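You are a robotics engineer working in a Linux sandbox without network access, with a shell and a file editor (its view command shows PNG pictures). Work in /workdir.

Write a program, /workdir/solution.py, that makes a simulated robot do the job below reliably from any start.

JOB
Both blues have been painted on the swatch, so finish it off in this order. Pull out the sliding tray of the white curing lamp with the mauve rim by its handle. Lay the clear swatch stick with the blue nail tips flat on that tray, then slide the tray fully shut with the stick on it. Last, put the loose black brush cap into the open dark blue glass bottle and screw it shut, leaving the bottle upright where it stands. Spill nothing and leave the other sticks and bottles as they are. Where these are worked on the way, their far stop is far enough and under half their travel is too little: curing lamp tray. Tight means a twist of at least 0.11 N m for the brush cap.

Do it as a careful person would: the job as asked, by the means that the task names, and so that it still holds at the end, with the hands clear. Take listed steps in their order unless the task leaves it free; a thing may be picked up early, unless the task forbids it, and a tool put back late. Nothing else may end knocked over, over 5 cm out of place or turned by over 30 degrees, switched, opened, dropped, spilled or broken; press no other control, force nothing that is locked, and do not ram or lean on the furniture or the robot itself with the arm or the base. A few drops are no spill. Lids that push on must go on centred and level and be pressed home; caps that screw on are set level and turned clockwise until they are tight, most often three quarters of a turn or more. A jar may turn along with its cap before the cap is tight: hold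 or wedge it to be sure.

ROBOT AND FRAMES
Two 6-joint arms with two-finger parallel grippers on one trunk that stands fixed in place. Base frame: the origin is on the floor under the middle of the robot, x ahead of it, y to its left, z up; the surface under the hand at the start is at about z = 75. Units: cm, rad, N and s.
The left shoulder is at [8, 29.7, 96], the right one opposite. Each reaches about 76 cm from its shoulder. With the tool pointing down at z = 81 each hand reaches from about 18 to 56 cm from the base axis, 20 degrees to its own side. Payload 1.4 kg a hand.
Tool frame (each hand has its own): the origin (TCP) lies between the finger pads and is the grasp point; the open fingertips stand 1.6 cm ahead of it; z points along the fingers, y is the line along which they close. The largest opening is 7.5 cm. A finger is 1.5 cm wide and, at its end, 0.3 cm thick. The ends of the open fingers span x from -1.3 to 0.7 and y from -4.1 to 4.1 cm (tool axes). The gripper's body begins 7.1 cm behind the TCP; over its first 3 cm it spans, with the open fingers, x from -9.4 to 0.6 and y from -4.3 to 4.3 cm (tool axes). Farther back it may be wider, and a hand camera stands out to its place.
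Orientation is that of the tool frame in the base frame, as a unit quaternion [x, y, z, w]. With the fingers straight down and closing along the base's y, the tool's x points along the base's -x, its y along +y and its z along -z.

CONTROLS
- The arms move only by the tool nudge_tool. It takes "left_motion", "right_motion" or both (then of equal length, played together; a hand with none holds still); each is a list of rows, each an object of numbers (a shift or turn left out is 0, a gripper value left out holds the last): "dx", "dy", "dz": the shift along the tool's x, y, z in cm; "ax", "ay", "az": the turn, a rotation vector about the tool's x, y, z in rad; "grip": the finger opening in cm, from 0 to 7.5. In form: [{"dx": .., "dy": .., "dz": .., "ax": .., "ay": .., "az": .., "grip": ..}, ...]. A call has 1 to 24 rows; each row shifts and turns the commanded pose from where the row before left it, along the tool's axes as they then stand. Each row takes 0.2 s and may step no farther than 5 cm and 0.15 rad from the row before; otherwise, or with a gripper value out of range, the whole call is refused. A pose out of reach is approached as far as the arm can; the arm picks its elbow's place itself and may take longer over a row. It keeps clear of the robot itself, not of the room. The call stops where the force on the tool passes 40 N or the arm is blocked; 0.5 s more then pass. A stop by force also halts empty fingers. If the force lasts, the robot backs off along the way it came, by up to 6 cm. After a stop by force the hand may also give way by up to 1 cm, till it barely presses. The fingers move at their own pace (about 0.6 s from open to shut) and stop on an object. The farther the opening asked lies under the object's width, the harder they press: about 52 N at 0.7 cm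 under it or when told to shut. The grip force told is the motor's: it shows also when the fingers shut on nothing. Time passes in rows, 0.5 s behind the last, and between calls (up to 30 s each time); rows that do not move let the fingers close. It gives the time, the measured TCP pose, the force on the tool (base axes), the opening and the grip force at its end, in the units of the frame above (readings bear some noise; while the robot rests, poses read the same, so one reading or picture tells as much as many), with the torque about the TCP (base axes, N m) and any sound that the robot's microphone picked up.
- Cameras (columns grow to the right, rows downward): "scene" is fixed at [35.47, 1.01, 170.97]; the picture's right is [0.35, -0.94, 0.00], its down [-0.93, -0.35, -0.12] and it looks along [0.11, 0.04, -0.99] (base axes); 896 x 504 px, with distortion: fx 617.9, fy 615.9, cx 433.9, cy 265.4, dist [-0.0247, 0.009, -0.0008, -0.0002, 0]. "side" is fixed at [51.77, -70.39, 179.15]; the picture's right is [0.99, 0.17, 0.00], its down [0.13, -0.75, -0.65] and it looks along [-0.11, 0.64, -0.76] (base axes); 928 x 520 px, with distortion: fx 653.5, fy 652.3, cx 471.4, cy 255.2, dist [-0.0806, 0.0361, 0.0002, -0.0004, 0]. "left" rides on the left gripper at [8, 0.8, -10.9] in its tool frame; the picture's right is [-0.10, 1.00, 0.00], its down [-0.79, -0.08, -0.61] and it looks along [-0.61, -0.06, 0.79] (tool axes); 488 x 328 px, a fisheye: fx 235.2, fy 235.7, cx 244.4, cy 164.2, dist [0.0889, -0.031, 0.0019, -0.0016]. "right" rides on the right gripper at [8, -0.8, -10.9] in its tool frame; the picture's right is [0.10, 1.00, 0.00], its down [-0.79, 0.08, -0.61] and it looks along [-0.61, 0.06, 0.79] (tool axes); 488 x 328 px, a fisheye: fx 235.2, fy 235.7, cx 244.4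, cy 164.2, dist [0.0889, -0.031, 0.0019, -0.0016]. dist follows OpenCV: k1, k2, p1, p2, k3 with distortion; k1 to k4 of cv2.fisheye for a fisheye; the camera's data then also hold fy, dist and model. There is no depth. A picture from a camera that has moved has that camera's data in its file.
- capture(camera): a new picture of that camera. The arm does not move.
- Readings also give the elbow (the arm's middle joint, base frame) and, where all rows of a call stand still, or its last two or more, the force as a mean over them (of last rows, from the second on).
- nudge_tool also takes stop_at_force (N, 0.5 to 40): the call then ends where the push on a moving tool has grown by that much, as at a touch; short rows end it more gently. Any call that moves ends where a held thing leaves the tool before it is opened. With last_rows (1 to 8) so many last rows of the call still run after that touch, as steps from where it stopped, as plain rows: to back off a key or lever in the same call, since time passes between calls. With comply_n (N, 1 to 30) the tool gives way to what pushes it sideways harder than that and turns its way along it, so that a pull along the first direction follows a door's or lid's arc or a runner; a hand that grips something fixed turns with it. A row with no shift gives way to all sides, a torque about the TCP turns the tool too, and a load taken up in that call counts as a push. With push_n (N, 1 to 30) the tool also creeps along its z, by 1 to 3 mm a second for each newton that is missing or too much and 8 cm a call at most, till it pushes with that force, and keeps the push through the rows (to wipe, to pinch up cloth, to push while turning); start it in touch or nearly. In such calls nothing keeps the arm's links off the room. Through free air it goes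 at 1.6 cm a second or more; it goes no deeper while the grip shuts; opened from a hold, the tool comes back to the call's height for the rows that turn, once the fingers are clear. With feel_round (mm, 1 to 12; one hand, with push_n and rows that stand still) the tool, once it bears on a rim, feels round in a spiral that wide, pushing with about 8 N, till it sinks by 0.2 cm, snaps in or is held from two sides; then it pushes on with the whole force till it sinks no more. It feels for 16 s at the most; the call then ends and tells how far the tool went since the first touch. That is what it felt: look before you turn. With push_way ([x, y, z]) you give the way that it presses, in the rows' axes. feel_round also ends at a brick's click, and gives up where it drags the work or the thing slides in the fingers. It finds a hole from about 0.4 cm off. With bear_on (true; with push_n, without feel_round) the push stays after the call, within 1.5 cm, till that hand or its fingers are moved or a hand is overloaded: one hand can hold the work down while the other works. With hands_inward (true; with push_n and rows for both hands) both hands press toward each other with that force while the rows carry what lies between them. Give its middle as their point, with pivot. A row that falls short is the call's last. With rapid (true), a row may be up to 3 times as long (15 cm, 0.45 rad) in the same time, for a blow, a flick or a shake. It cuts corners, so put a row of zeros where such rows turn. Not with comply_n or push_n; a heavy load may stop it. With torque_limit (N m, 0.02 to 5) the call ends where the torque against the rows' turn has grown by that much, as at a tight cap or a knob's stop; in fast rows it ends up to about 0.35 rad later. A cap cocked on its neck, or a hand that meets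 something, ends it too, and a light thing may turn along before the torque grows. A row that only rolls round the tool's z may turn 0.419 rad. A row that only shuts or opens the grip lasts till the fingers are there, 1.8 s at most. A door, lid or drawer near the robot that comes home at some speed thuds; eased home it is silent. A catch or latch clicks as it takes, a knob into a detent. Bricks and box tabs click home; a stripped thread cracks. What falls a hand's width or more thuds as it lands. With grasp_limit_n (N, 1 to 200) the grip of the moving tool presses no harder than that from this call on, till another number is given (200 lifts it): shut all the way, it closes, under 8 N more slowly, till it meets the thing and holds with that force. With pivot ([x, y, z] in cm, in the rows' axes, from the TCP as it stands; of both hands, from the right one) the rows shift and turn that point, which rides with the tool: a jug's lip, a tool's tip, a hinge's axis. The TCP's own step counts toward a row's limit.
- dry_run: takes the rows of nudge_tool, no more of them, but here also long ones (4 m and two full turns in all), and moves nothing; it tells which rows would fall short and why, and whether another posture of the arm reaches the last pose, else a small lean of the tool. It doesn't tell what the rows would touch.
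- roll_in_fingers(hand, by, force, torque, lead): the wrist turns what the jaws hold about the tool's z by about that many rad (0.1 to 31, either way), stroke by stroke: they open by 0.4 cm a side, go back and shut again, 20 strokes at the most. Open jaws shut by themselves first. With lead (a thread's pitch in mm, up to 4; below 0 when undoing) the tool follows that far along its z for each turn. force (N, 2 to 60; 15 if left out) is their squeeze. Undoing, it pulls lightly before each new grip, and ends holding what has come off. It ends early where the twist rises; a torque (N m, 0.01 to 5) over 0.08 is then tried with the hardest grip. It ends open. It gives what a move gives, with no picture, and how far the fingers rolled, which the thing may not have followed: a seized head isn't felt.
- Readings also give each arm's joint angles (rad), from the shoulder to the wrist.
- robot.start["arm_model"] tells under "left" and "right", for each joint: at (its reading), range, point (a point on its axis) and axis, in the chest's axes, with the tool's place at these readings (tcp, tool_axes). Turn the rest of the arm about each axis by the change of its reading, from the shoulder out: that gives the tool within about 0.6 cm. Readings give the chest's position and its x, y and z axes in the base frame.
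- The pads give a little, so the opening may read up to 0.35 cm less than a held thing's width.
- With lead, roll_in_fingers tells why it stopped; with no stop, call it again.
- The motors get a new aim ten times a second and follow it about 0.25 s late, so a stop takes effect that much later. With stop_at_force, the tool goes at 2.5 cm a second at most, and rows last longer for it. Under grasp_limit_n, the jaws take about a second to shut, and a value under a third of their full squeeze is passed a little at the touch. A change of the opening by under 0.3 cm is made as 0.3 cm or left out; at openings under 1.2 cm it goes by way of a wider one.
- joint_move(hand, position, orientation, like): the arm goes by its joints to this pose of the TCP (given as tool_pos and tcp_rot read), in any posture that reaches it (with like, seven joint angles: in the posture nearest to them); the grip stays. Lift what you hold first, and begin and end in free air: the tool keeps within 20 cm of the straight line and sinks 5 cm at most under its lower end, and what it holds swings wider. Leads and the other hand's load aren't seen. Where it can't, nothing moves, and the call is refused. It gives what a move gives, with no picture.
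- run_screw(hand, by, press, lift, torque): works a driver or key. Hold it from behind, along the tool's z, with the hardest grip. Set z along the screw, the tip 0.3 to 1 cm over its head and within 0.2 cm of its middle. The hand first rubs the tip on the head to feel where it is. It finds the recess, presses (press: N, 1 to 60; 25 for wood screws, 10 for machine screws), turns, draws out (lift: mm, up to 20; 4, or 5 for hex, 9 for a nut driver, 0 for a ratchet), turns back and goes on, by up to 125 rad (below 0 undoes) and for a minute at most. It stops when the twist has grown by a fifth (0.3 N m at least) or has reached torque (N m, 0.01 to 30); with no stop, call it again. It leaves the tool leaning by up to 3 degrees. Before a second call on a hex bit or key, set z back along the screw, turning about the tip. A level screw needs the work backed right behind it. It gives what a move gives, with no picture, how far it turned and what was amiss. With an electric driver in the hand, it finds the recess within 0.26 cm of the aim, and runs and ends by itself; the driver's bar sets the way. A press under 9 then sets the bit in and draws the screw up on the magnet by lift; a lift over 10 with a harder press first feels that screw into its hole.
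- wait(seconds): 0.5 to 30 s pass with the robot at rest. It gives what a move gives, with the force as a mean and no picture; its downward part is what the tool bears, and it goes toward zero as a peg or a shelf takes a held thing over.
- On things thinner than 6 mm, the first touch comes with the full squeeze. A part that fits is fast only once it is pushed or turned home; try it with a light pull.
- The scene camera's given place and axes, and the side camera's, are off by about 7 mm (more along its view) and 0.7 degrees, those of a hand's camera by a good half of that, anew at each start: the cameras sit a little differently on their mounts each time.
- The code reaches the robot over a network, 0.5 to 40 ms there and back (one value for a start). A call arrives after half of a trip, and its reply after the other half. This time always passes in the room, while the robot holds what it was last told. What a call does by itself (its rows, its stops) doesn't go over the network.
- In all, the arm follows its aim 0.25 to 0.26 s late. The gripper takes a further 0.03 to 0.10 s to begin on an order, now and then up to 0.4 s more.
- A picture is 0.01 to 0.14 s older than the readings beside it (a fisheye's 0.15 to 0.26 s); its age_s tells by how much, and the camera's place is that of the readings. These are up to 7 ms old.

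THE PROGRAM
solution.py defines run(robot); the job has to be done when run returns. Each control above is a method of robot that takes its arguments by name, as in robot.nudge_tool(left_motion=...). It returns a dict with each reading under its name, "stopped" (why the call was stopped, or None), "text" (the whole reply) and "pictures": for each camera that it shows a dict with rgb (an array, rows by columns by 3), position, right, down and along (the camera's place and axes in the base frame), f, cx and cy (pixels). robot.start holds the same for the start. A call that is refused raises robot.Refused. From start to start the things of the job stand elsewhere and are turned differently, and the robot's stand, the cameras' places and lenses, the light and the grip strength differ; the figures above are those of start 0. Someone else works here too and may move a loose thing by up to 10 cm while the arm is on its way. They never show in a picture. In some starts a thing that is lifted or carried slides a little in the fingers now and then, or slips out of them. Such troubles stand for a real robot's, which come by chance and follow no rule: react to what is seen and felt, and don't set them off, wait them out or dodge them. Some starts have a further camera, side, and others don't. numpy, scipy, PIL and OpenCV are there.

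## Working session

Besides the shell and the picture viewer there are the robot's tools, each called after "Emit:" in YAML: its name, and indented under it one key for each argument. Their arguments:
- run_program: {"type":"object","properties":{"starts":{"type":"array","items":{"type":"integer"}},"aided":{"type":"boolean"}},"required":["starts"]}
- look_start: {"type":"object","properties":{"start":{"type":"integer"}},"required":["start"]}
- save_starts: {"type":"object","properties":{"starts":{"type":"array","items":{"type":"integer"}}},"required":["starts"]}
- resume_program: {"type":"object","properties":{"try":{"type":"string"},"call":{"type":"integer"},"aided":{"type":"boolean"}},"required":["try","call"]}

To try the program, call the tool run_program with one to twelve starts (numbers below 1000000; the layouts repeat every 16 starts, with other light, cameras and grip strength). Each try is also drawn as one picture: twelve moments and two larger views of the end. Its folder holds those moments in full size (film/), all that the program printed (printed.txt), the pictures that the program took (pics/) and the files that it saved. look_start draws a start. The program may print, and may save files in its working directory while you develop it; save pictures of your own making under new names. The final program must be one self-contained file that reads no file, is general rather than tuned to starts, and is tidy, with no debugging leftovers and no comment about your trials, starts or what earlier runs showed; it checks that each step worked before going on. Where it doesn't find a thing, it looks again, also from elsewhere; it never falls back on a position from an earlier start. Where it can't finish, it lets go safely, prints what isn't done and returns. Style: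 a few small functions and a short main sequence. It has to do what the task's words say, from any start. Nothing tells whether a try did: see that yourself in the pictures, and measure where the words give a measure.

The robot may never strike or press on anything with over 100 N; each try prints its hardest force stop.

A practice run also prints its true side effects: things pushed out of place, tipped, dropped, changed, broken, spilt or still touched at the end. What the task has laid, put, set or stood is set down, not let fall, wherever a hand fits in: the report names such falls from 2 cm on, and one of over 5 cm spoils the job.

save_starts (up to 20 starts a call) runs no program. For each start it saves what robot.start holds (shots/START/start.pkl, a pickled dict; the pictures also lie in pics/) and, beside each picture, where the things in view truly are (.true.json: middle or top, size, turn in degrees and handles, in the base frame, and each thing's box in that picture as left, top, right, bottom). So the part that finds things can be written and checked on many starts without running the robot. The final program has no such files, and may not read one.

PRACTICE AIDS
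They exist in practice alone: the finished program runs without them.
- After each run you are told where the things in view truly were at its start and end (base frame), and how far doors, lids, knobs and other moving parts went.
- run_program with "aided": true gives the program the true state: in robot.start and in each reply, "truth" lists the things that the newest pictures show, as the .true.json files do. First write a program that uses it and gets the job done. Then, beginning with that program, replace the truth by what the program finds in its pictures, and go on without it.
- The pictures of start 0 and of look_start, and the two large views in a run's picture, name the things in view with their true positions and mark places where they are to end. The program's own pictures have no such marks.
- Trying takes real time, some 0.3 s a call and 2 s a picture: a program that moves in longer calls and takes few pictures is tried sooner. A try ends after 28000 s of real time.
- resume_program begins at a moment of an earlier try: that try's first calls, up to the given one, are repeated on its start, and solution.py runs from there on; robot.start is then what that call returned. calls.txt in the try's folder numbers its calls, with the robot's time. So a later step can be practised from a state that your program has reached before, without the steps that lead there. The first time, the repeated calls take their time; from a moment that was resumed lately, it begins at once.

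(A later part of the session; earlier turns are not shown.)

Emit:
run_program:
  starts: [322,323,324,325,326,327,328,329,330,331,332,333]

```text
start 322: the program ran to its end; ended at 767 s after 614 calls; force stops 0; side effects: none; picture: runs/057_start322/film.png
truly, at the start (base frame, cm): curing lamp tray middle [70.7, 9.5, 76.2], slid to 0.0 (shut 0.0, open 12.5); blue swatch stick middle [32.1, 6.1, 75.2], turned -165.0 degrees; curing lamp bed top [72.0, 9.5, 76.2], turned -90.0 degrees; blue polish bottle middle [43.3, -6.2, 77.6], turned 44.0 degrees; brush cap middle [41.7, -15.2, 75.9], turned -90.0 degrees; practice tip stick middle [51.3, 35.3, 75.2], turned -90.0 degrees; yellow swatch stick middle [59.5, -7.4, 75.3], turned 179.0 degrees; practice tip stick middle [54.4, 35.2, 75.2], turned -92.0 degrees; thirty second button middle [67.5, 13.1, 84.3], slid to -0.0 (shut 0.0, open 0.2); practice tip stick middle [57.5, 34.0, 75.2], turned -89.0 degrees; sixty second button middle [67.5, 9.5, 84.3], slid to -0.0 (shut 0.0, open 0.2); brush cap middle [57.8, -27.4, 76.0], turned -47.0 degrees; ninety-nine second button middle [67.5, 5.9, 84.3], slid to -0.0 (shut 0.0, open 0.2)
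truly, at the end (base frame, cm): curing lamp tray middle [70.9, 9.6, 76.2], slid to -0.0 (shut 0.0, open 12.5); blue swatch stick middle [75.3, 9.6, 76.4], turned 124.0 degrees; curing lamp bed top [72.2, 9.5, 76.2], turned -92.0 degrees; blue polish bottle middle [43.4, -5.8, 77.6], turned 34.0 degrees; practice tip stick middle [51.3, 35.3, 75.2], turned -90.0 degrees; practice tip stick middle [54.4, 35.2, 75.2], turned -92.0 degrees; pink swatch stick middle [57.8, -42.2, 75.3], turned -179.0 degrees; purple swatch stick middle [57.6, -48.5, 75.3], turned -178.0 degrees; orange swatch stick middle [58.2, -45.3, 75.3], turned 178.0 degrees; brush cap middle [57.8, -27.4, 76.0], turned -47.0 degrees; practice tip stick middle [57.5, 34.0, 75.2], turned -89.0 degrees; lint-free wipe middle [55.6, -56.6, 75.0], its own corners [[52.2, -53.7, 75.0], [52.8, -59.9, 75.0], [59.0, -59.5, 75.0], [58.4, -53.3, 75.0]], 100% lying open; green swatch stick middle [58.1, -31.3, 75.3], turned -177.0 degrees; lint-free wipe middle [53.9, -64.1, 75.0], its own corners [[51.1, -60.6, 75.0], [50.5, -66.8, 75.1], [56.7, -67.6, 75.0], [57.3, -61.4, 75.1]], 100% lying open; brush cap middle [43.4, -5.8, 79.2], turned -9.0 degrees; dryer fan middle [67.6, 32.5, 83.2], turned to -0.0 degrees (shut 0.0, open 360.0)
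truly, parts that move: curing lamp tray slides from 0 (shut) to 125 (open) mm: 0 at the start, 0 to 125 on the way, -0 at the end; thirty second button slides from 0 (shut) to 2 (open) mm: -0 at the start, -0 to -0 on the way, -0 at the end; sixty second button slides from 0 (shut) to 2 (open) mm: -0 at the start, -0 to -0 on the way, -0 at the end; ninety-nine second button slides from 0 (shut) to 2 (open) mm: -0 at the start, -0 to -0 on the way, -0 at the end; dryer fan turns from 0 (shut) to 360 (open) degrees: -0 at the start, -0 to -0 on the way, -0 at the end; dryer switch turns from -12 (shut) to 12 (open) degrees: -12 at the start, -12 to -12 on the way, -12 at the end
Done.

start 323: the program ran to its end; ended at 831 s after 608 calls; force stops 0; side effects: none; picture: runs/057_start323/film.png
truly, at the start (base frame, cm): curing lamp tray middle [70.7, 14.5, 76.2], slid to 0.0 (shut 0.0, open 12.5); blue swatch stick middle [35.1, 25.3, 75.2], turned -42.0 degrees; curing lamp bed top [72.0, 14.5, 76.2], turned -90.0 degrees; blue polish bottle middle [39.4, -16.6, 77.6], turned -28.0 degrees; brush cap middle [41.7, -10.2, 75.9], turned -90.0 degrees; yellow swatch stick middle [59.5, -2.4, 75.3], turned 179.0 degrees; practice tip stick middle [51.3, 40.3, 75.2], turned -90.0 degrees; brush cap middle [57.8, -22.4, 76.0], turned -47.0 degrees; practice tip stick middle [54.4, 40.2, 75.2], turned -92.0 degrees; thirty second button middle [67.5, 18.1, 84.3], slid to -0.0 (shut 0.0, open 0.2); sixty second button middle [67.5, 14.5, 84.3], slid to -0.0 (shut 0.0, open 0.2); ninety-nine second button middle [67.5, 10.9, 84.3], slid to -0.0 (shut 0.0, open 0.2); green swatch stick middle [58.1, -26.3, 75.3], turned -177.0 degrees; practice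 tip stick middle [57.5, 39.0, 75.2], turned -89.0 degrees
truly, at the end (base frame, cm): curing lamp tray middle [70.9, 14.5, 76.2], slid to -0.0 (shut 0.0, open 12.5); blue swatch stick middle [71.3, 14.7, 76.4], turned -51.0 degrees; curing lamp bed top [72.2, 14.5, 76.2], turned -91.0 degrees; blue polish bottle middle [39.1, -15.8, 77.6], turned -39.0 degrees; brush cap middle [39.1, -15.8, 79.2], turned -11.0 degrees; practice tip stick middle [51.3, 40.3, 75.2], turned -90.0 degrees; practice tip stick middle [54.4, 40.2, 75.2], turned -92.0 degrees; purple swatch stick middle [57.6, -43.5, 75.3], turned -178.0 degrees; pink swatch stick middle [57.8, -37.2, 75.3], turned -179.0 degrees; orange swatch stick middle [58.2, -40.3, 75.3], turned 178.0 degrees; lint-free wipe middle [55.6, -51.6, 75.0], its own corners [[52.2, -48.7, 75.0], [52.8, -54.9, 75.0], [59.0, -54.5, 75.0], [58.4, -48.3, 75.0]], 100% lying open; practice tip stick middle [57.5, 39.0, 75.2], turned -89.0 degrees; lint-free wipe middle [53.9, -59.1, 75.0], its own corners [[51.1, -55.6, 75.0], [50.5, -61.8, 75.1], [56.7, -62.6, 75.0], [57.3, -56.4, 75.1]], 100% lying open; brush cap middle [57.8, -22.4, 76.0], turned -47.0 degrees; green swatch stick middle [58.1, -26.3, 75.3], turned -177.0 degrees; dryer fan middle [67.6, 37.5, 83.2], turned to -0.0 degrees (shut 0.0, open 360.0)
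truly, parts that move: curing lamp tray slides from 0 (shut) to 125 (open) mm: 0 at the start, 0 to 121.3 on the way, -0 at the end; thirty second button slides from 0 (shut) to 2 (open) mm: -0 at the start, -0 to -0 on the way, -0 at the end; sixty second button slides from 0 (shut) to 2 (open) mm: -0 at the start, -0 to -0 on the way, -0 at the end; ninety-nine second button slides from 0 (shut) to 2 (open) mm: -0 at the start, -0 to -0 on the way, -0 at the end; dryer fan turns from 0 (shut) to 360 (open) degrees: -0 at the start, -0 to -0 on the way, -0 at the end; dryer switch turns from -12 (shut) to 12 (open) degrees: -12 at the start, -12 to -12 on the way, -12 at the end
Done.

start 324: the program ran to its end; ended at 831 s after 626 calls; force stops 0; side effects: none; picture: runs/057_start324/film.png
truly, at the start (base frame, cm): curing lamp tray middle [70.7, 9.5, 76.2], slid to 0.0 (shut 0.0, open 12.5); blue swatch stick middle [34.0, 10.5, 75.2], turned 149.0 degrees; curing lamp bed top [72.0, 9.5, 76.2], turned -90.0 degrees; blue polish bottle middle [31.8, -7.5, 77.6], turned 12.0 degrees; brush cap middle [41.7, -15.2, 75.9], turned -90.0 degrees; brush cap middle [57.8, -27.4, 76.0], turned -47.0 degrees; yellow swatch stick middle [59.5, -7.4, 75.3], turned 179.0 degrees; green swatch stick middle [58.1, -31.3, 75.3], turned -177.0 degrees; practice tip stick middle [51.3, 35.3, 75.2], turned -90.0 degrees; blue gel bottle middle [65.4, -28.9, 77.7], turned -4.0 degrees; practice tip stick middle [54.4, 35.2, 75.2], turned -92.0 degrees; flowered work mat middle [65.8, -28.0, 75.1], turned -90.0 degrees; thirty second button middle [67.5, 13.1, 84.3], slid to -0.0 (shut 0.0, open 0.2); sixty second button middle [67.5, 9.5, 84.3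], slid to -0.0 (shut 0.0, open 0.2); pink swatch stick middle [57.8, -42.2, 75.3], turned -179.0 degrees; ninety-nine second button middle [67.5, 5.9, 84.3], slid to -0.0 (shut 0.0, open 0.2)
truly, at the end (base frame, cm): curing lamp tray middle [71.4, 9.3, 76.2], slid to 0.0 (shut 0.0, open 12.5); blue swatch stick middle [70.5, 9.6, 76.4], turned 125.0 degrees; curing lamp bed top [72.7, 9.3, 76.2], turned -91.0 degrees; blue polish bottle middle [31.7, -7.0, 77.6], turned 10.0 degrees; practice tip stick middle [51.3, 35.3, 75.2], turned -90.0 degrees; practice tip stick middle [54.4, 35.2, 75.2], turned -92.0 degrees; pink swatch stick middle [57.8, -42.2, 75.3], turned -179.0 degrees; orange swatch stick middle [58.2, -45.3, 75.3], turned 178.0 degrees; purple swatch stick middle [57.6, -48.5, 75.3], turned -178.0 degrees; practice tip stick middle [57.5, 34.0, 75.2], turned -89.0 degrees; brush cap middle [31.7, -7.0, 79.2], turned -3.0 degrees; green swatch stick middle [58.1, -31.3, 75.3], turned -177.0 degrees; lint-free wipe middle [53.9, -64.1, 75.0], its own corners [[51.1, -60.6, 75.0], [50.5, -66.8, 75.1], [56.7, -67.6, 75.0], [57.3, -61.4, 75.1]], 100% lying open; dryer fan middle [67.6, 32.5, 83.2], turned to -0.0 degrees (shut 0.0, open 360.0); spray bottle middle [61.6, 72.0, 100.5], turned -160.0 degrees
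truly, parts that move: curing lamp tray slides from 0 (shut) to 125 (open) mm: 0 at the start, 0 to 123.4 on the way, 0 at the end; thirty second button slides from 0 (shut) to 2 (open) mm: -0 at the start, -0 to -0 on the way, -0 at the end; sixty second button slides from 0 (shut) to 2 (open) mm: -0 at the start, -0 to -0 on the way, -0 at the end; ninety-nine second button slides from 0 (shut) to 2 (open) mm: -0 at the start, -0 to -0 on the way, -0 at the end; dryer fan turns from 0 (shut) to 360 (open) degrees: -0 at the start, -0 to -0 on the way, -0 at the end; dryer switch turns from -12 (shut) to 12 (open) degrees: -12 at the start, -12 to -12 on the way, -12 at the end
Done.

start 325: the program ran to its end; ended at 694 s after 544 calls; force stops 0; side effects: none; picture: runs/057_start325/film.png
truly, at the start (base frame, cm): curing lamp tray middle [70.7, 4.5, 76.2], slid to 0.0 (shut 0.0, open 12.5); blue swatch stick middle [28.2, 13.2, 75.2], turned 93.0 degrees; blue polish bottle middle [31.5, -14.3, 77.6], turned -42.0 degrees; brush cap middle [41.7, -20.2, 75.9], turned -90.0 degrees; yellow swatch stick middle [59.5, -12.4, 75.3], turned 179.0 degrees; brush cap middle [57.8, -32.4, 76.0], turned -47.0 degrees; green swatch stick middle [58.1, -36.3, 75.3], turned -177.0 degrees; practice tip stick middle [51.3, 30.3, 75.2], turned -90.0 degrees; blue gel bottle middle [65.4, -33.9, 77.7], turned -4.0 degrees; practice tip stick middle [54.4, 30.2, 75.2], turned -92.0 degrees; ninety-nine second button middle [67.5, 0.9, 84.3], slid to -0.0 (shut 0.0, open 0.2); flowered work mat middle [65.8, -33.0, 75.1], turned -90.0 degrees; spray bottle middle [61.6, 67.0, 100.5], turned -160.0 degrees; sixty second button middle [67.5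, 4.5, 84.3], slid to -0.0 (shut 0.0, open 0.2); brush cap middle [72.5, -27.4, 79.3], turned -102.0 degrees; practice tip stick middle [57.5, 29.0, 75.2], turned -89.0 degrees
truly, at the end (base frame, cm): curing lamp tray middle [70.6, 4.5, 76.2], slid to 0.02 (shut 0.0, open 12.5); blue swatch stick middle [70.4, 4.7, 76.4], turned 125.0 degrees; curing lamp bed top [71.9, 4.5, 76.2], turned -90.0 degrees; blue polish bottle middle [31.7, -13.7, 77.6], turned -54.0 degrees; brush cap middle [31.7, -13.7, 79.2], turned -25.0 degrees; practice tip stick middle [51.3, 30.3, 75.2], turned -90.0 degrees; brush cap middle [57.8, -32.4, 76.0], turned -47.0 degrees; practice tip stick middle [54.4, 30.2, 75.2], turned -92.0 degrees; pink swatch stick middle [57.8, -47.2, 75.3], turned -179.0 degrees; green swatch stick middle [58.1, -36.3, 75.3], turned -177.0 degrees; orange swatch stick middle [58.1, -50.3, 75.3], turned 178.0 degrees; purple swatch stick middle [57.5, -53.5, 75.3], turned -178.0 degrees; practice tip stick middle [57.5, 29.0, 75.2], turned -89.0 degrees; spray bottle middle [61.6, 67.0, 100.5], turned -160.0 degrees; lint-free wipe middle [55.6, -61.6, 75.0], its own corners [[52.2, -58.7, 75.0], [52.8, -64.9, 75.0], [59.0, -64.5, 75.0], [58.4, -58.3, 75.0]], 100% lying open; brush cap middle [68.1, -39.6, 79.3], turned -117.0 degrees
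truly, parts that move: curing lamp tray slides from 0 (shut) to 125 (open) mm: 0 at the start, 0 to 122.8 on the way, 0.2 at the end; ninety-nine second button slides from 0 (shut) to 2 (open) mm: -0 at the start, -0 to -0 on the way, -0 at the end; sixty second button slides from 0 (shut) to 2 (open) mm: -0 at the start, -0 to -0 on the way, -0 at the end; thirty second button slides from 0 (shut) to 2 (open) mm: -0 at the start, -0 to -0 on the way, -0 at the end; dryer fan turns from 0 (shut) to 360 (open) degrees: -0 at the start, -0 to -0 on the way, -0 at the end; dryer switch turns from -12 (shut) to 12 (open) degrees: -12 at the start, -12 to -12 on the way, -12 at the end
Done.

start 326: the program ran to its end; ended at 772 s after 589 calls; force stops 0; side effects: none; picture: runs/057_start326/film.png
truly, at the start (base frame, cm): curing lamp tray middle [70.7, 14.5, 76.2], slid to 0.0 (shut 0.0, open 12.5); blue swatch stick middle [35.9, 24.7, 75.2], turned 13.0 degrees; curing lamp bed top [72.0, 14.5, 76.2], turned -90.0 degrees; blue polish bottle middle [39.3, -1.8, 77.6], turned -28.0 degrees; brush cap middle [41.7, -10.2, 75.9], turned -90.0 degrees; practice tip stick middle [51.3, 40.3, 75.2], turned -90.0 degrees; practice tip stick middle [54.4, 40.2, 75.2], turned -92.0 degrees; practice tip stick middle [57.5, 39.0, 75.2], turned -89.0 degrees; thirty second button middle [67.5, 18.1, 84.3], slid to -0.0 (shut 0.0, open 0.2); sixty second button middle [67.5, 14.5, 84.3], slid to -0.0 (shut 0.0, open 0.2); yellow swatch stick middle [59.5, -2.4, 75.3], turned 179.0 degrees; brush cap middle [57.8, -22.4, 76.0], turned -47.0 degrees; ninety-nine second button middle [67.5, 10.9, 84.3], slid to -0.0 (shut 0.0, open 0.2); dryer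 fan middle [67.6, 37.5, 83.2], turned to -0.0 degrees (shut 0.0, open 360.0); green swatch stick middle [58.1, -26.3, 75.3], turned -177.0 degrees; nail dryer middle [68.0, 37.5, 79.9], turned -90.0 degrees
truly, at the end (base frame, cm): curing lamp tray middle [70.9, 14.5, 76.2], slid to 0.0 (shut 0.0, open 12.5); blue swatch stick middle [70.1, 14.9, 76.4], turned -55.0 degrees; curing lamp bed top [72.2, 14.5, 76.2], turned -90.0 degrees; blue polish bottle middle [39.7, -1.2, 77.6], turned -39.0 degrees; practice tip stick middle [51.3, 40.3, 75.2], turned -90.0 degrees; practice tip stick middle [54.4, 40.2, 75.2], turned -92.0 degrees; practice tip stick middle [57.5, 39.0, 75.2], turned -89.0 degrees; purple swatch stick middle [57.6, -43.5, 75.3], turned -178.0 degrees; pink swatch stick middle [57.8, -37.2, 75.3], turned -179.0 degrees; lint-free wipe middle [55.6, -51.6, 75.0], its own corners [[52.2, -48.7, 75.0], [52.8, -54.9, 75.0], [59.0, -54.5, 75.0], [58.4, -48.3, 75.0]], 100% lying open; orange swatch stick middle [58.2, -40.3, 75.3], turned 178.0 degrees; lint-free wipe middle [53.9, -59.1, 75.0], its own corners [[51.1, -55.6, 75.0], [50.5, -61.8, 75.1], [56.7, -62.6, 75.0], [57.3, -56.4, 75.1]], 100% lying open; brush cap middle [57.8, -22.4, 76.0], turned -47.0 degrees; green swatch stick middle [58.1, -26.3, 75.3], turned -177.0 degrees; dryer fan middle [67.6, 37.5, 83.2], turned to -0.0 degrees (shut 0.0, open 360.0); cleanser dispenser lid middle [68.2, -52.5, 85.0], turned to 0.0 degrees (shut 0.0, open 125.0)
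truly, parts that move: curing lamp tray slides from 0 (shut) to 125 (open) mm: 0 at the start, 0 to 123.6 on the way, 0 at the end; thirty second button slides from 0 (shut) to 2 (open) mm: -0 at the start, -0 to -0 on the way, -0 at the end; sixty second button slides from 0 (shut) to 2 (open) mm: -0 at the start, -0 to -0 on the way, -0 at the end; ninety-nine second button slides from 0 (shut) to 2 (open) mm: -0 at the start, -0 to -0 on the way, -0 at the end; dryer fan turns from 0 (shut) to 360 (open) degrees: -0 at the start, -0 to -0 on the way, -0 at the end; dryer switch turns from -12 (shut) to 12 (open) degrees: -12 at the start, -12 to -12 on the way, -12 at the end; cleanser dispenser lid turns from 0 (shut) to 125 (open) degrees: 0 at the start, 0 to 0 on the way, 0 at the end
Done.

start 327: the program ran to its end; ended at 747 s after 602 calls; force stops 0; side effects: none; picture: runs/057_start327/film.png
truly, at the start (base frame, cm): curing lamp tray middle [70.7, 9.5, 76.2], slid to 0.0 (shut 0.0, open 12.5); blue swatch stick middle [38.2, 20.4, 75.2], turned -88.0 degrees; curing lamp bed top [72.0, 9.5, 76.2], turned -90.0 degrees; blue polish bottle middle [36.6, -9.5, 77.6], turned 46.0 degrees; brush cap middle [41.7, -15.2, 75.9], turned -90.0 degrees; yellow swatch stick middle [59.5, -7.4, 75.3], turned 179.0 degrees; brush cap middle [57.8, -27.4, 76.0], turned -47.0 degrees; practice tip stick middle [51.3, 35.3, 75.2], turned -90.0 degrees; green swatch stick middle [58.1, -31.3, 75.3], turned -177.0 degrees; practice tip stick middle [54.4, 35.2, 75.2], turned -92.0 degrees; practice tip stick middle [57.5, 34.0, 75.2], turned -89.0 degrees; ninety-nine second button middle [67.5, 5.9, 84.3], slid to -0.0 (shut 0.0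, open 0.2); thirty second button middle [67.5, 13.1, 84.3], slid to -0.0 (shut 0.0, open 0.2); sixty second button middle [67.5, 9.5, 84.3], slid to -0.0 (shut 0.0, open 0.2); blue gel bottle middle [65.4, -28.9, 77.7], turned -4.0 degrees; flowered work mat middle [65.8, -28.0, 75.1], turned -90.0 degrees
truly, at the end (base frame, cm): curing lamp tray middle [70.8, 9.5, 76.2], slid to 0.0 (shut 0.0, open 12.5); blue swatch stick middle [71.9, 9.6, 76.4], turned -48.0 degrees; curing lamp bed top [72.1, 9.5, 76.2], turned -91.0 degrees; blue polish bottle middle [36.8, -9.1, 77.6], turned 33.0 degrees; practice tip stick middle [51.3, 35.3, 75.2], turned -90.0 degrees; practice tip stick middle [54.4, 35.2, 75.2], turned -92.0 degrees; pink swatch stick middle [57.8, -42.2, 75.3], turned -179.0 degrees; purple swatch stick middle [57.6, -48.5, 75.3], turned -178.0 degrees; orange swatch stick middle [58.2, -45.3, 75.3], turned 178.0 degrees; brush cap middle [36.8, -9.1, 79.2], turned -13.0 degrees; practice tip stick middle [57.5, 34.0, 75.2], turned -89.0 degrees; brush cap middle [57.8, -27.4, 76.0], turned -47.0 degrees; green swatch stick middle [58.1, -31.3, 75.3], turned -177.0 degrees; lint-free wipe middle [55.6, -56.6, 75.0], its own corners [[52.2, -53.7, 75.0], [52.8, -59.9, 75.0], [59.0, -59.5, 75.0], [58.4, -53.3, 75.0]], 100% lying open; lint-free wipe middle [53.9, -64.1, 75.0], its own corners [[51.1, -60.6, 75.0], [50.5, -66.8, 75.1], [56.7, -67.6, 75.0], [57.3, -61.4, 75.1]], 100% lying open; dryer fan middle [67.6, 32.5, 83.2], turned to -0.0 degrees (shut 0.0, open 360.0)
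truly, parts that move: curing lamp tray slides from 0 (shut) to 125 (open) mm: 0 at the start, 0 to 125 on the way, 0 at the end; ninety-nine second button slides from 0 (shut) to 2 (open) mm: -0 at the start, -0 to -0 on the way, -0 at the end; thirty second button slides from 0 (shut) to 2 (open) mm: -0 at the start, -0 to -0 on the way, -0 at the end; sixty second button slides from 0 (shut) to 2 (open) mm: -0 at the start, -0 to -0 on the way, -0 at the end; dryer fan turns from 0 (shut) to 360 (open) degrees: -0 at the start, -0 to -0 on the way, -0 at the end; dryer switch turns from -12 (shut) to 12 (open) degrees: -12 at the start, -12 to -12 on the way, -12 at the end
Done.

start 328: the program ran to its end; ended at 829 s after 688 calls; force stops 0; side effects: none; picture: runs/057_start328/film.png
truly, at the start (base frame, cm): curing lamp tray middle [65.7, 9.5, 76.2], slid to 0.0 (shut 0.0, open 12.5); blue swatch stick middle [25.8, 4.0, 75.2], turned -41.0 degrees; curing lamp bed top [67.0, 9.5, 76.2], turned -90.0 degrees; blue polish bottle middle [32.8, -10.2, 77.6], turned -151.0 degrees; brush cap middle [36.7, -15.2, 75.9], turned -90.0 degrees; yellow swatch stick middle [54.5, -7.4, 75.3], turned 179.0 degrees; brush cap middle [52.8, -27.4, 76.0], turned -47.0 degrees; green swatch stick middle [53.1, -31.3, 75.3], turned -177.0 degrees; ninety-nine second button middle [62.5, 5.9, 84.3], slid to -0.0 (shut 0.0, open 0.2); practice tip stick middle [46.3, 35.3, 75.2], turned -90.0 degrees; practice tip stick middle [49.4, 35.2, 75.2], turned -92.0 degrees; sixty second button middle [62.5, 9.5, 84.3], slid to -0.0 (shut 0.0, open 0.2); thirty second button middle [62.5, 13.1, 84.3], slid to -0.0 (shut 0.0, open 0.2); blue gel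 bottle middle [60.4, -28.9, 77.7], turned -4.0 degrees; practice tip stick middle [52.5, 34.0, 75.2], turned -89.0 degrees; flowered work mat middle [60.8, -28.0, 75.1], turned -90.0 degrees
truly, at the end (base frame, cm): curing lamp tray middle [67.5, 8.2, 76.2], slid to -0.0 (shut 0.0, open 12.5); blue swatch stick middle [68.5, 8.1, 76.4], turned -46.0 degrees; curing lamp bed top [68.8, 8.3, 76.2], turned -86.0 degrees; blue polish bottle middle [32.7, -9.8, 77.6], turned -160.0 degrees; practice tip stick middle [46.3, 35.3, 75.2], turned -90.0 degrees; practice tip stick middle [49.4, 35.2, 75.2], turned -92.0 degrees; pink swatch stick middle [52.8, -42.2, 75.3], turned -179.0 degrees; purple swatch stick middle [52.6, -48.5, 75.3], turned -178.0 degrees; orange swatch stick middle [53.2, -45.3, 75.3], turned 178.0 degrees; practice tip stick middle [52.5, 34.0, 75.2], turned -89.0 degrees; brush cap middle [52.8, -27.4, 76.0], turned -47.0 degrees; lint-free wipe middle [50.6, -56.6, 75.0], its own corners [[47.2, -53.7, 75.0], [47.8, -59.8, 75.0], [54.0, -59.5, 75.0], [53.4, -53.3, 75.0]], 100% lying open; green swatch stick middle [53.1, -31.3, 75.3], turned -177.0 degrees; brush cap middle [32.7, -9.8, 79.2], turned -24.0 degrees; lint-free wipe middle [48.9, -64.1, 75.0], its own corners [[46.1, -60.6, 75.0], [45.5, -66.8, 75.1], [51.7, -67.6, 75.0], [52.3, -61.4, 75.1]], 100% lying open; dryer fan middle [62.6, 32.5, 83.2], turned to -0.0 degrees (shut 0.0, open 360.0)
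truly, parts that move: curing lamp tray slides from 0 (shut) to 125 (open) mm: 0 at the start, 0 to 121.8 on the way, -0 at the end; ninety-nine second button slides from 0 (shut) to 2 (open) mm: -0 at the start, -0 to -0 on the way, -0 at the end; sixty second button slides from 0 (shut) to 2 (open) mm: -0 at the start, -0 to -0 on the way, -0 at the end; thirty second button slides from 0 (shut) to 2 (open) mm: -0 at the start, -0 to -0 on the way, -0 at the end; dryer fan turns from 0 (shut) to 360 (open) degrees: -0 at the start, -0 to -0 on the way, -0 at the end; dryer switch turns from -12 (shut) to 12 (open) degrees: -12 at the start, -12 to -12 on the way, -12 at the end
Done.

start 329: the program ran to its end; ended at 802 s after 659 calls; force stops 0; side effects: none; picture: runs/057_start329/film.png
truly, at the start (base frame, cm): curing lamp tray middle [65.7, 9.5, 76.2], slid to 0.0 (shut 0.0, open 12.5); blue swatch stick middle [23.9, 11.5, 75.2], turned 34.0 degrees; curing lamp bed top [67.0, 9.5, 76.2], turned -90.0 degrees; blue polish bottle middle [35.9, -10.5, 77.6], turned -10.0 degrees; brush cap middle [36.7, -15.2, 75.9], turned -90.0 degrees; practice tip stick middle [46.3, 35.3, 75.2], turned -90.0 degrees; yellow swatch stick middle [54.5, -7.4, 75.3], turned 179.0 degrees; practice tip stick middle [49.4, 35.2, 75.2], turned -92.0 degrees; practice tip stick middle [52.5, 34.0, 75.2], turned -89.0 degrees; thirty second button middle [62.5, 13.1, 84.3], slid to -0.0 (shut 0.0, open 0.2); brush cap middle [52.8, -27.4, 76.0], turned -47.0 degrees; sixty second button middle [62.5, 9.5, 84.3], slid to -0.0 (shut 0.0, open 0.2); dryer fan middle [62.6, 32.5, 83.2], turned to -0.0 degrees (shut 0.0, open 360.0); ninety-nine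 second button middle [62.5, 5.9, 84.3], slid to -0.0 (shut 0.0, open 0.2); green swatch stick middle [53.1, -31.3, 75.3], turned -177.0 degrees; nail dryer middle [63.0, 32.5, 79.9], turned -90.0 degrees
truly, at the end (base frame, cm): curing lamp tray middle [65.7, 9.5, 76.2], slid to -0.0 (shut 0.0, open 12.5); blue swatch stick middle [65.5, 9.5, 76.4], turned 124.0 degrees; curing lamp bed top [67.0, 9.4, 76.2], turned -91.0 degrees; blue polish bottle middle [35.8, -10.3, 77.6], turned -6.0 degrees; practice tip stick middle [46.3, 35.3, 75.2], turned -90.0 degrees; practice tip stick middle [49.4, 35.2, 75.2], turned -92.0 degrees; pink swatch stick middle [52.8, -42.2, 75.3], turned -179.0 degrees; orange swatch stick middle [53.2, -45.3, 75.3], turned 178.0 degrees; purple swatch stick middle [52.6, -48.5, 75.3], turned -178.0 degrees; brush cap middle [52.8, -27.4, 76.0], turned -47.0 degrees; practice tip stick middle [52.5, 34.0, 75.2], turned -89.0 degrees; lint-free wipe middle [50.6, -56.6, 75.0], its own corners [[47.2, -53.7, 75.0], [47.8, -59.9, 75.0], [54.0, -59.5, 75.0], [53.4, -53.3, 75.0]], 100% lying open; green swatch stick middle [53.1, -31.3, 75.3], turned -177.0 degrees; brush cap middle [35.8, -10.3, 79.2], turned 4.0 degrees; lint-free wipe middle [48.9, -64.1, 75.0], its own corners [[46.1, -60.6, 75.0], [45.5, -66.8, 75.1], [51.7, -67.6, 75.0], [52.3, -61.4, 75.1]], 100% lying open; dryer fan middle [62.6, 32.5, 83.2], turned to -0.0 degrees (shut 0.0, open 360.0)
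truly, parts that move: curing lamp tray slides from 0 (shut) to 125 (open) mm: 0 at the start, 0 to 121.1 on the way, -0 at the end; thirty second button slides from 0 (shut) to 2 (open) mm: -0 at the start, -0 to -0 on the way, -0 at the end; sixty second button slides from 0 (shut) to 2 (open) mm: -0 at the start, -0 to -0 on the way, -0 at the end; dryer fan turns from 0 (shut) to 360 (open) degrees: -0 at the start, -0 to -0 on the way, -0 at the end; ninety-nine second button slides from 0 (shut) to 2 (open) mm: -0 at the start, -0 to -0 on the way, -0 at the end; dryer switch turns from -12 (shut) to 12 (open) degrees: -12 at the start, -12 to -12 on the way, -12 at the end
Done.

start 330: the program ran to its end; ended at 738 s after 585 calls; force stops 0; side effects: none; picture: runs/057_start330/film.png
truly, at the start (base frame, cm): curing lamp tray middle [70.7, 4.5, 76.2], slid to 0.0 (shut 0.0, open 12.5); blue swatch stick middle [47.0, 8.5, 75.2], turned -5.0 degrees; curing lamp bed top [72.0, 4.5, 76.2], turned -90.0 degrees; blue polish bottle middle [38.9, -9.5, 77.6], turned -126.0 degrees; brush cap middle [41.7, -20.2, 75.9], turned -90.0 degrees; practice tip stick middle [51.3, 30.3, 75.2], turned -90.0 degrees; practice tip stick middle [54.4, 30.2, 75.2], turned -92.0 degrees; practice tip stick middle [57.5, 29.0, 75.2], turned -89.0 degrees; yellow swatch stick middle [59.5, -12.4, 75.3], turned 179.0 degrees; thirty second button middle [67.5, 8.1, 84.3], slid to -0.0 (shut 0.0, open 0.2); sixty second button middle [67.5, 4.5, 84.3], slid to -0.0 (shut 0.0, open 0.2); brush cap middle [57.8, -32.4, 76.0], turned -47.0 degrees; ninety-nine second button middle [67.5, 0.9, 84.3], slid to -0.0 (shut 0.0, open 0.2); dryer fan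 middle [67.6, 27.5, 83.2], turned to -0.0 degrees (shut 0.0, open 360.0); green swatch stick middle [58.1, -36.3, 75.3], turned -177.0 degrees; nail dryer middle [68.0, 27.5, 79.9], turned -90.0 degrees
truly, at the end (base frame, cm): curing lamp tray middle [70.8, 4.5, 76.2], slid to 0.0 (shut 0.0, open 12.5); blue swatch stick middle [72.8, 1.9, 76.4], turned -50.0 degrees; curing lamp bed top [72.1, 4.5, 76.2], turned -91.0 degrees; blue polish bottle middle [38.9, -9.1, 77.6], turned -125.0 degrees; practice tip stick middle [51.3, 30.3, 75.2], turned -90.0 degrees; practice tip stick middle [54.4, 30.2, 75.2], turned -92.0 degrees; brush cap middle [57.8, -32.4, 76.0], turned -47.0 degrees; pink swatch stick middle [57.8, -47.2, 75.3], turned -179.0 degrees; green swatch stick middle [58.1, -36.3, 75.3], turned -177.0 degrees; orange swatch stick middle [58.1, -50.3, 75.3], turned 178.0 degrees; brush cap middle [38.9, -9.1, 79.2], turned 1.0 degrees; purple swatch stick middle [57.5, -53.5, 75.3], turned -178.0 degrees; practice tip stick middle [57.5, 29.0, 75.2], turned -89.0 degrees; spray bottle middle [61.6, 67.0, 100.5], turned -160.0 degrees; lint-free wipe middle [55.6, -61.6, 75.0], its own corners [[52.2, -58.7, 75.0], [52.8, -64.9, 75.0], [59.0, -64.5, 75.0], [58.4, -58.3, 75.0]], 100% lying open; brush cap middle [68.1, -39.6, 79.3], turned -117.0 degrees
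truly, parts that move: curing lamp tray slides from 0 (shut) to 125 (open) mm: 0 at the start, 0 to 124.2 on the way, 0 at the end; thirty second button slides from 0 (shut) to 2 (open) mm: -0 at the start, -0 to -0 on the way, -0 at the end; sixty second button slides from 0 (shut) to 2 (open) mm: -0 at the start, -0 to -0 on the way, -0 at the end; ninety-nine second button slides from 0 (shut) to 2 (open) mm: -0 at the start, -0 to -0 on the way, -0 at the end; dryer fan turns from 0 (shut) to 360 (open) degrees: -0 at the start, -0 to -0 on the way, -0 at the end; dryer switch turns from -12 (shut) to 12 (open) degrees: -12 at the start, -12 to -12 on the way, -12 at the end
Done.

start 331: the program ran to its end; ended at 1051 s after 800 calls; force stops 0; side effects: none; picture: runs/057_start331/film.png
truly, at the start (base frame, cm): curing lamp tray middle [65.7, 4.5, 76.2], slid to 0.0 (shut 0.0, open 12.5); blue swatch stick middle [38.9, 11.0, 75.2], turned 16.0 degrees; blue polish bottle middle [30.9, -24.7, 77.6], turned -100.0 degrees; brush cap middle [36.7, -20.2, 75.9], turned -90.0 degrees; brush cap middle [52.8, -32.4, 76.0], turned -47.0 degrees; practice tip stick middle [46.3, 30.3, 75.2], turned -90.0 degrees; yellow swatch stick middle [54.5, -12.4, 75.3], turned 179.0 degrees; green swatch stick middle [53.1, -36.3, 75.3], turned -177.0 degrees; practice tip stick middle [49.4, 30.2, 75.2], turned -92.0 degrees; practice tip stick middle [52.5, 29.0, 75.2], turned -89.0 degrees; blue gel bottle middle [60.4, -33.9, 77.7], turned -4.0 degrees; spray bottle middle [56.6, 67.0, 100.5], turned -160.0 degrees; flowered work mat middle [60.8, -33.0, 75.1], turned -90.0 degrees; brush cap middle [67.5, -27.4, 79.3], turned -102.0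 degrees; pink swatch stick middle [52.8, -47.2, 75.3], turned -179.0 degrees; brush cap middle [63.1, -39.6, 79.3], turned -117.0 degrees
truly, at the end (base frame, cm): curing lamp tray middle [66.8, 3.9, 76.2], slid to 0.0 (shut 0.0, open 12.5); blue swatch stick middle [68.0, 3.8, 76.4], turned -47.0 degrees; curing lamp bed top [68.0, 4.0, 76.2], turned -87.0 degrees; blue polish bottle middle [30.9, -24.3, 77.6], turned -95.0 degrees; brush cap middle [30.9, -24.3, 79.2], turned -10.0 degrees; practice tip stick middle [46.3, 30.3, 75.2], turned -90.0 degrees; brush cap middle [52.8, -32.4, 76.0], turned -47.0 degrees; practice tip stick middle [49.4, 30.2, 75.2], turned -92.0 degrees; pink swatch stick middle [52.8, -47.2, 75.3], turned -179.0 degrees; green swatch stick middle [53.1, -36.3, 75.3], turned -177.0 degrees; orange swatch stick middle [53.1, -50.3, 75.3], turned 178.0 degrees; purple swatch stick middle [52.5, -53.5, 75.3], turned -178.0 degrees; practice tip stick middle [52.5, 29.0, 75.2], turned -89.0 degrees; spray bottle middle [56.6, 67.0, 100.5], turned -160.0 degrees; lint-free wipe middle [50.6, -61.6, 75.0], its own corners [[47.2, -58.7, 75.0], [47.8, -64.9, 75.0], [54.0, -64.5, 75.0], [53.4, -58.3, 75.0]], 100% lying open; brush cap middle [63.1, -39.6, 79.3], turned -117.0 degrees
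truly, parts that move: curing lamp tray slides from 0 (shut) to 125 (open) mm: 0 at the start, 0 to 120.4 on the way, 0 at the end; dryer fan turns from 0 (shut) to 360 (open) degrees: -0 at the start, -0 to -0 on the way, -0 at the end; ninety-nine second button slides from 0 (shut) to 2 (open) mm: -0 at the start, -0 to -0 on the way, -0 at the end; sixty second button slides from 0 (shut) to 2 (open) mm: -0 at the start, -0 to -0 on the way, -0 at the end; thirty second button slides from 0 (shut) to 2 (open) mm: -0 at the start, -0 to -0 on the way, -0 at the end; dryer switch turns from -12 (shut) to 12 (open) degrees: -12 at the start, -12 to -12 on the way, -12 at the end
Done.

start 332: the program ran to its end; ended at 706 s after 569 calls; force stops 0; side effects: none; picture: runs/057_start332/film.png
truly, at the start (base frame, cm): curing lamp tray middle [70.7, 9.5, 76.2], slid to 0.0 (shut 0.0, open 12.5); blue swatch stick middle [46.4, 11.6, 75.2], turned 104.0 degrees; curing lamp bed top [72.0, 9.5, 76.2], turned -90.0 degrees; blue polish bottle middle [35.9, -4.1, 77.6], turned -83.0 degrees; brush cap middle [41.7, -15.2, 75.9], turned -90.0 degrees; practice tip stick middle [51.3, 35.3, 75.2], turned -90.0 degrees; practice tip stick middle [54.4, 35.2, 75.2], turned -92.0 degrees; practice tip stick middle [57.5, 34.0, 75.2], turned -89.0 degrees; thirty second button middle [67.5, 13.1, 84.3], slid to -0.0 (shut 0.0, open 0.2); yellow swatch stick middle [59.5, -7.4, 75.3], turned 179.0 degrees; dryer fan middle [67.6, 32.5, 83.2], turned to -0.0 degrees (shut 0.0, open 360.0); sixty second button middle [67.5, 9.5, 84.3], slid to -0.0 (shut 0.0, open 0.2); ninety-nine second button middle [67.5, 5.9, 84.3], slid to -0.0 (shut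 0.0, open 0.2); nail dryer middle [68.0, 32.5, 79.9], turned -90.0 degrees; brush cap middle [57.8, -27.4, 76.0], turned -47.0 degrees; green swatch stick middle [58.1, -31.3, 75.3], turned -177.0 degrees
truly, at the end (base frame, cm): curing lamp tray middle [70.5, 9.5, 76.2], slid to 0.0 (shut 0.0, open 12.5); blue swatch stick middle [69.8, 9.6, 76.4], turned 124.0 degrees; curing lamp bed top [71.8, 9.5, 76.2], turned -90.0 degrees; blue polish bottle middle [35.7, -3.6, 77.6], turned -77.0 degrees; practice tip stick middle [51.3, 35.3, 75.2], turned -90.0 degrees; practice tip stick middle [54.4, 35.2, 75.2], turned -92.0 degrees; pink swatch stick middle [57.8, -42.2, 75.3], turned -179.0 degrees; purple swatch stick middle [57.6, -48.5, 75.3], turned -178.0 degrees; orange swatch stick middle [58.2, -45.3, 75.3], turned 178.0 degrees; practice tip stick middle [57.5, 34.0, 75.2], turned -89.0 degrees; brush cap middle [57.8, -27.4, 76.0], turned -47.0 degrees; green swatch stick middle [58.1, -31.3, 75.3], turned -177.0 degrees; lint-free wipe middle [55.6, -56.6, 75.0], its own corners [[52.2, -53.7, 75.0], [52.8, -59.8, 75.0], [59.0, -59.5, 75.0], [58.4, -53.3, 75.0]], 100% lying open; lint-free wipe middle [53.9, -64.1, 75.0], its own corners [[51.1, -60.6, 75.0], [50.5, -66.8, 75.1], [56.7, -67.6, 75.0], [57.3, -61.4, 75.1]], 100% lying open; brush cap middle [35.7, -3.6, 79.2], turned 6.0 degrees; dryer fan middle [67.6, 32.5, 83.2], turned to -0.0 degrees (shut 0.0, open 360.0)
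truly, parts that move: curing lamp tray slides from 0 (shut) to 125 (open) mm: 0 at the start, 0 to 125 on the way, 0 at the end; thirty second button slides from 0 (shut) to 2 (open) mm: -0 at the start, -0 to -0 on the way, -0 at the end; dryer fan turns from 0 (shut) to 360 (open) degrees: -0 at the start, -0 to -0 on the way, -0 at the end; sixty second button slides from 0 (shut) to 2 (open) mm: -0 at the start, -0 to -0 on the way, -0 at the end; ninety-nine second button slides from 0 (shut) to 2 (open) mm: -0 at the start, -0 to -0 on the way, -0 at the end; dryer switch turns from -12 (shut) to 12 (open) degrees: -12 at the start, -12 to -12 on the way, -12 at the end
Done.

start 333: the program ran to its end; ended at 931 s after 712 calls; force stops 0; side effects: none; picture: runs/057_start333/film.png
truly, at the start (base frame, cm): curing lamp tray middle [70.7, 9.5, 76.2], slid to 0.0 (shut 0.0, open 12.5); blue swatch stick middle [44.6, 18.4, 75.2], turned 121.0 degrees; curing lamp bed top [72.0, 9.5, 76.2], turned -90.0 degrees; blue polish bottle middle [37.5, -18.3, 77.6], turned 55.0 degrees; brush cap middle [41.7, -15.2, 75.9], turned -90.0 degrees; yellow swatch stick middle [59.5, -7.4, 75.3], turned 179.0 degrees; brush cap middle [57.8, -27.4, 76.0], turned -47.0 degrees; green swatch stick middle [58.1, -31.3, 75.3], turned -177.0 degrees; practice tip stick middle [51.3, 35.3, 75.2], turned -90.0 degrees; practice tip stick middle [54.4, 35.2, 75.2], turned -92.0 degrees; thirty second button middle [67.5, 13.1, 84.3], slid to -0.0 (shut 0.0, open 0.2); sixty second button middle [67.5, 9.5, 84.3], slid to -0.0 (shut 0.0, open 0.2); practice tip stick middle [57.5, 34.0, 75.2], turned -89.0 degrees; blue gel bottle middle [65.4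, -28.9, 77.7], turned -4.0 degrees; ninety-nine second button middle [67.5, 5.9, 84.3], slid to -0.0 (shut 0.0, open 0.2); flowered work mat middle [65.8, -28.0, 75.1], turned -90.0 degrees
truly, at the end (base frame, cm): curing lamp tray middle [70.8, 9.5, 76.2], slid to 0.0 (shut 0.0, open 12.5); blue swatch stick middle [70.6, 9.5, 76.4], turned 123.0 degrees; curing lamp bed top [72.1, 9.4, 76.2], turned -91.0 degrees; blue polish bottle middle [37.4, -17.6, 77.6], turned 43.0 degrees; brush cap middle [37.4, -17.6, 79.2], turned -11.0 degrees; practice tip stick middle [51.3, 35.3, 75.2], turned -90.0 degrees; practice tip stick middle [54.4, 35.2, 75.2], turned -92.0 degrees; pink swatch stick middle [57.8, -42.2, 75.3], turned -179.0 degrees; orange swatch stick middle [58.2, -45.3, 75.3], turned 178.0 degrees; practice tip stick middle [57.5, 34.0, 75.2], turned -89.0 degrees; brush cap middle [57.8, -27.4, 76.0], turned -47.0 degrees; green swatch stick middle [58.1, -31.3, 75.3], turned -177.0 degrees; lint-free wipe middle [55.6, -56.6, 75.0], its own corners [[52.2, -53.7, 75.0], [52.8, -59.9, 75.0], [59.0, -59.5, 75.0], [58.4, -53.3, 75.0]], 100% lying open; lint-free wipe middle [53.9, -64.1, 75.0], its own corners [[51.1, -60.6, 75.0], [50.5, -66.8, 75.1], [56.7, -67.6, 75.0], [57.3, -61.4, 75.1]], 100% lying open; dryer fan middle [67.6, 32.5, 83.2], turned to -0.0 degrees (shut 0.0, open 360.0)
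truly, parts that move: curing lamp tray slides from 0 (shut) to 125 (open) mm: 0 at the start, 0 to 121.9 on the way, 0 at the end; thirty second button slides from 0 (shut) to 2 (open) mm: -0 at the start, -0 to -0 on the way, -0 at the end; sixty second button slides from 0 (shut) to 2 (open) mm: -0 at the start, -0 to -0 on the way, -0 at the end; ninety-nine second button slides from 0 (shut) to 2 (open) mm: -0 at the start, -0 to -0 on the way, -0 at the end; dryer fan turns from 0 (shut) to 360 (open) degrees: -0 at the start, -0 to -0 on the way, -0 at the end; dryer switch turns from -12 (shut) to 12 (open) degrees: -12 at the start, -12 to -12 on the way, -12 at the end
Done.
```

```bash
cd /workdir && md5sum solution.py && cp solution.py /tmp/solution_v3.py && cp solution.py dev/solution_v3.py.txt && rm -rf /tmp/dev_v3 && cp -r dev /tmp/dev_v3 && ls runs/057_start326 runs/057_start326/film && for s in 322 323 324 325 326 327 328 329 330 331 332 333; do echo "$s: $(cat runs/057_start$s/printed.txt | tr '\n' '|')  lost=$(grep -c 'left the tool' runs/057_start$s/calls.txt)"; done; head -5 runs/057_start330/calls.txt | cut -c1-250
```

```text
9f5929dd1dea26de2f9eca65f8bebb17  solution.py
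runs/057_start326:
calls.txt
film
film.png
pics
printed.txt
solution.py

runs/057_start326/film:
00_0s.png
01_34s.png
02_60s.png
03_120s.png
04_167s.png
05_222s.png
06_274s.png
07_339s.png
08_468s.png
09_608s.png
10_674s.png
11_772s.png
322: Done.|  lost=0
323: Done.|  lost=0
324: Done.|  lost=0
325: Done.|  lost=0
326: Done.|  lost=0
327: Done.|  lost=0
328: Done.|  lost=0
329: Done.|  lost=0
330: Done.|  lost=0
331: Done.|  lost=0
332: Done.|  lost=0
333: Done.|  lost=0
1 3.4 s nudge_tool
2 4.1 s nudge_tool
3 7.5 s nudge_tool
4 8.2 s nudge_tool
5 8.2 s capture
```

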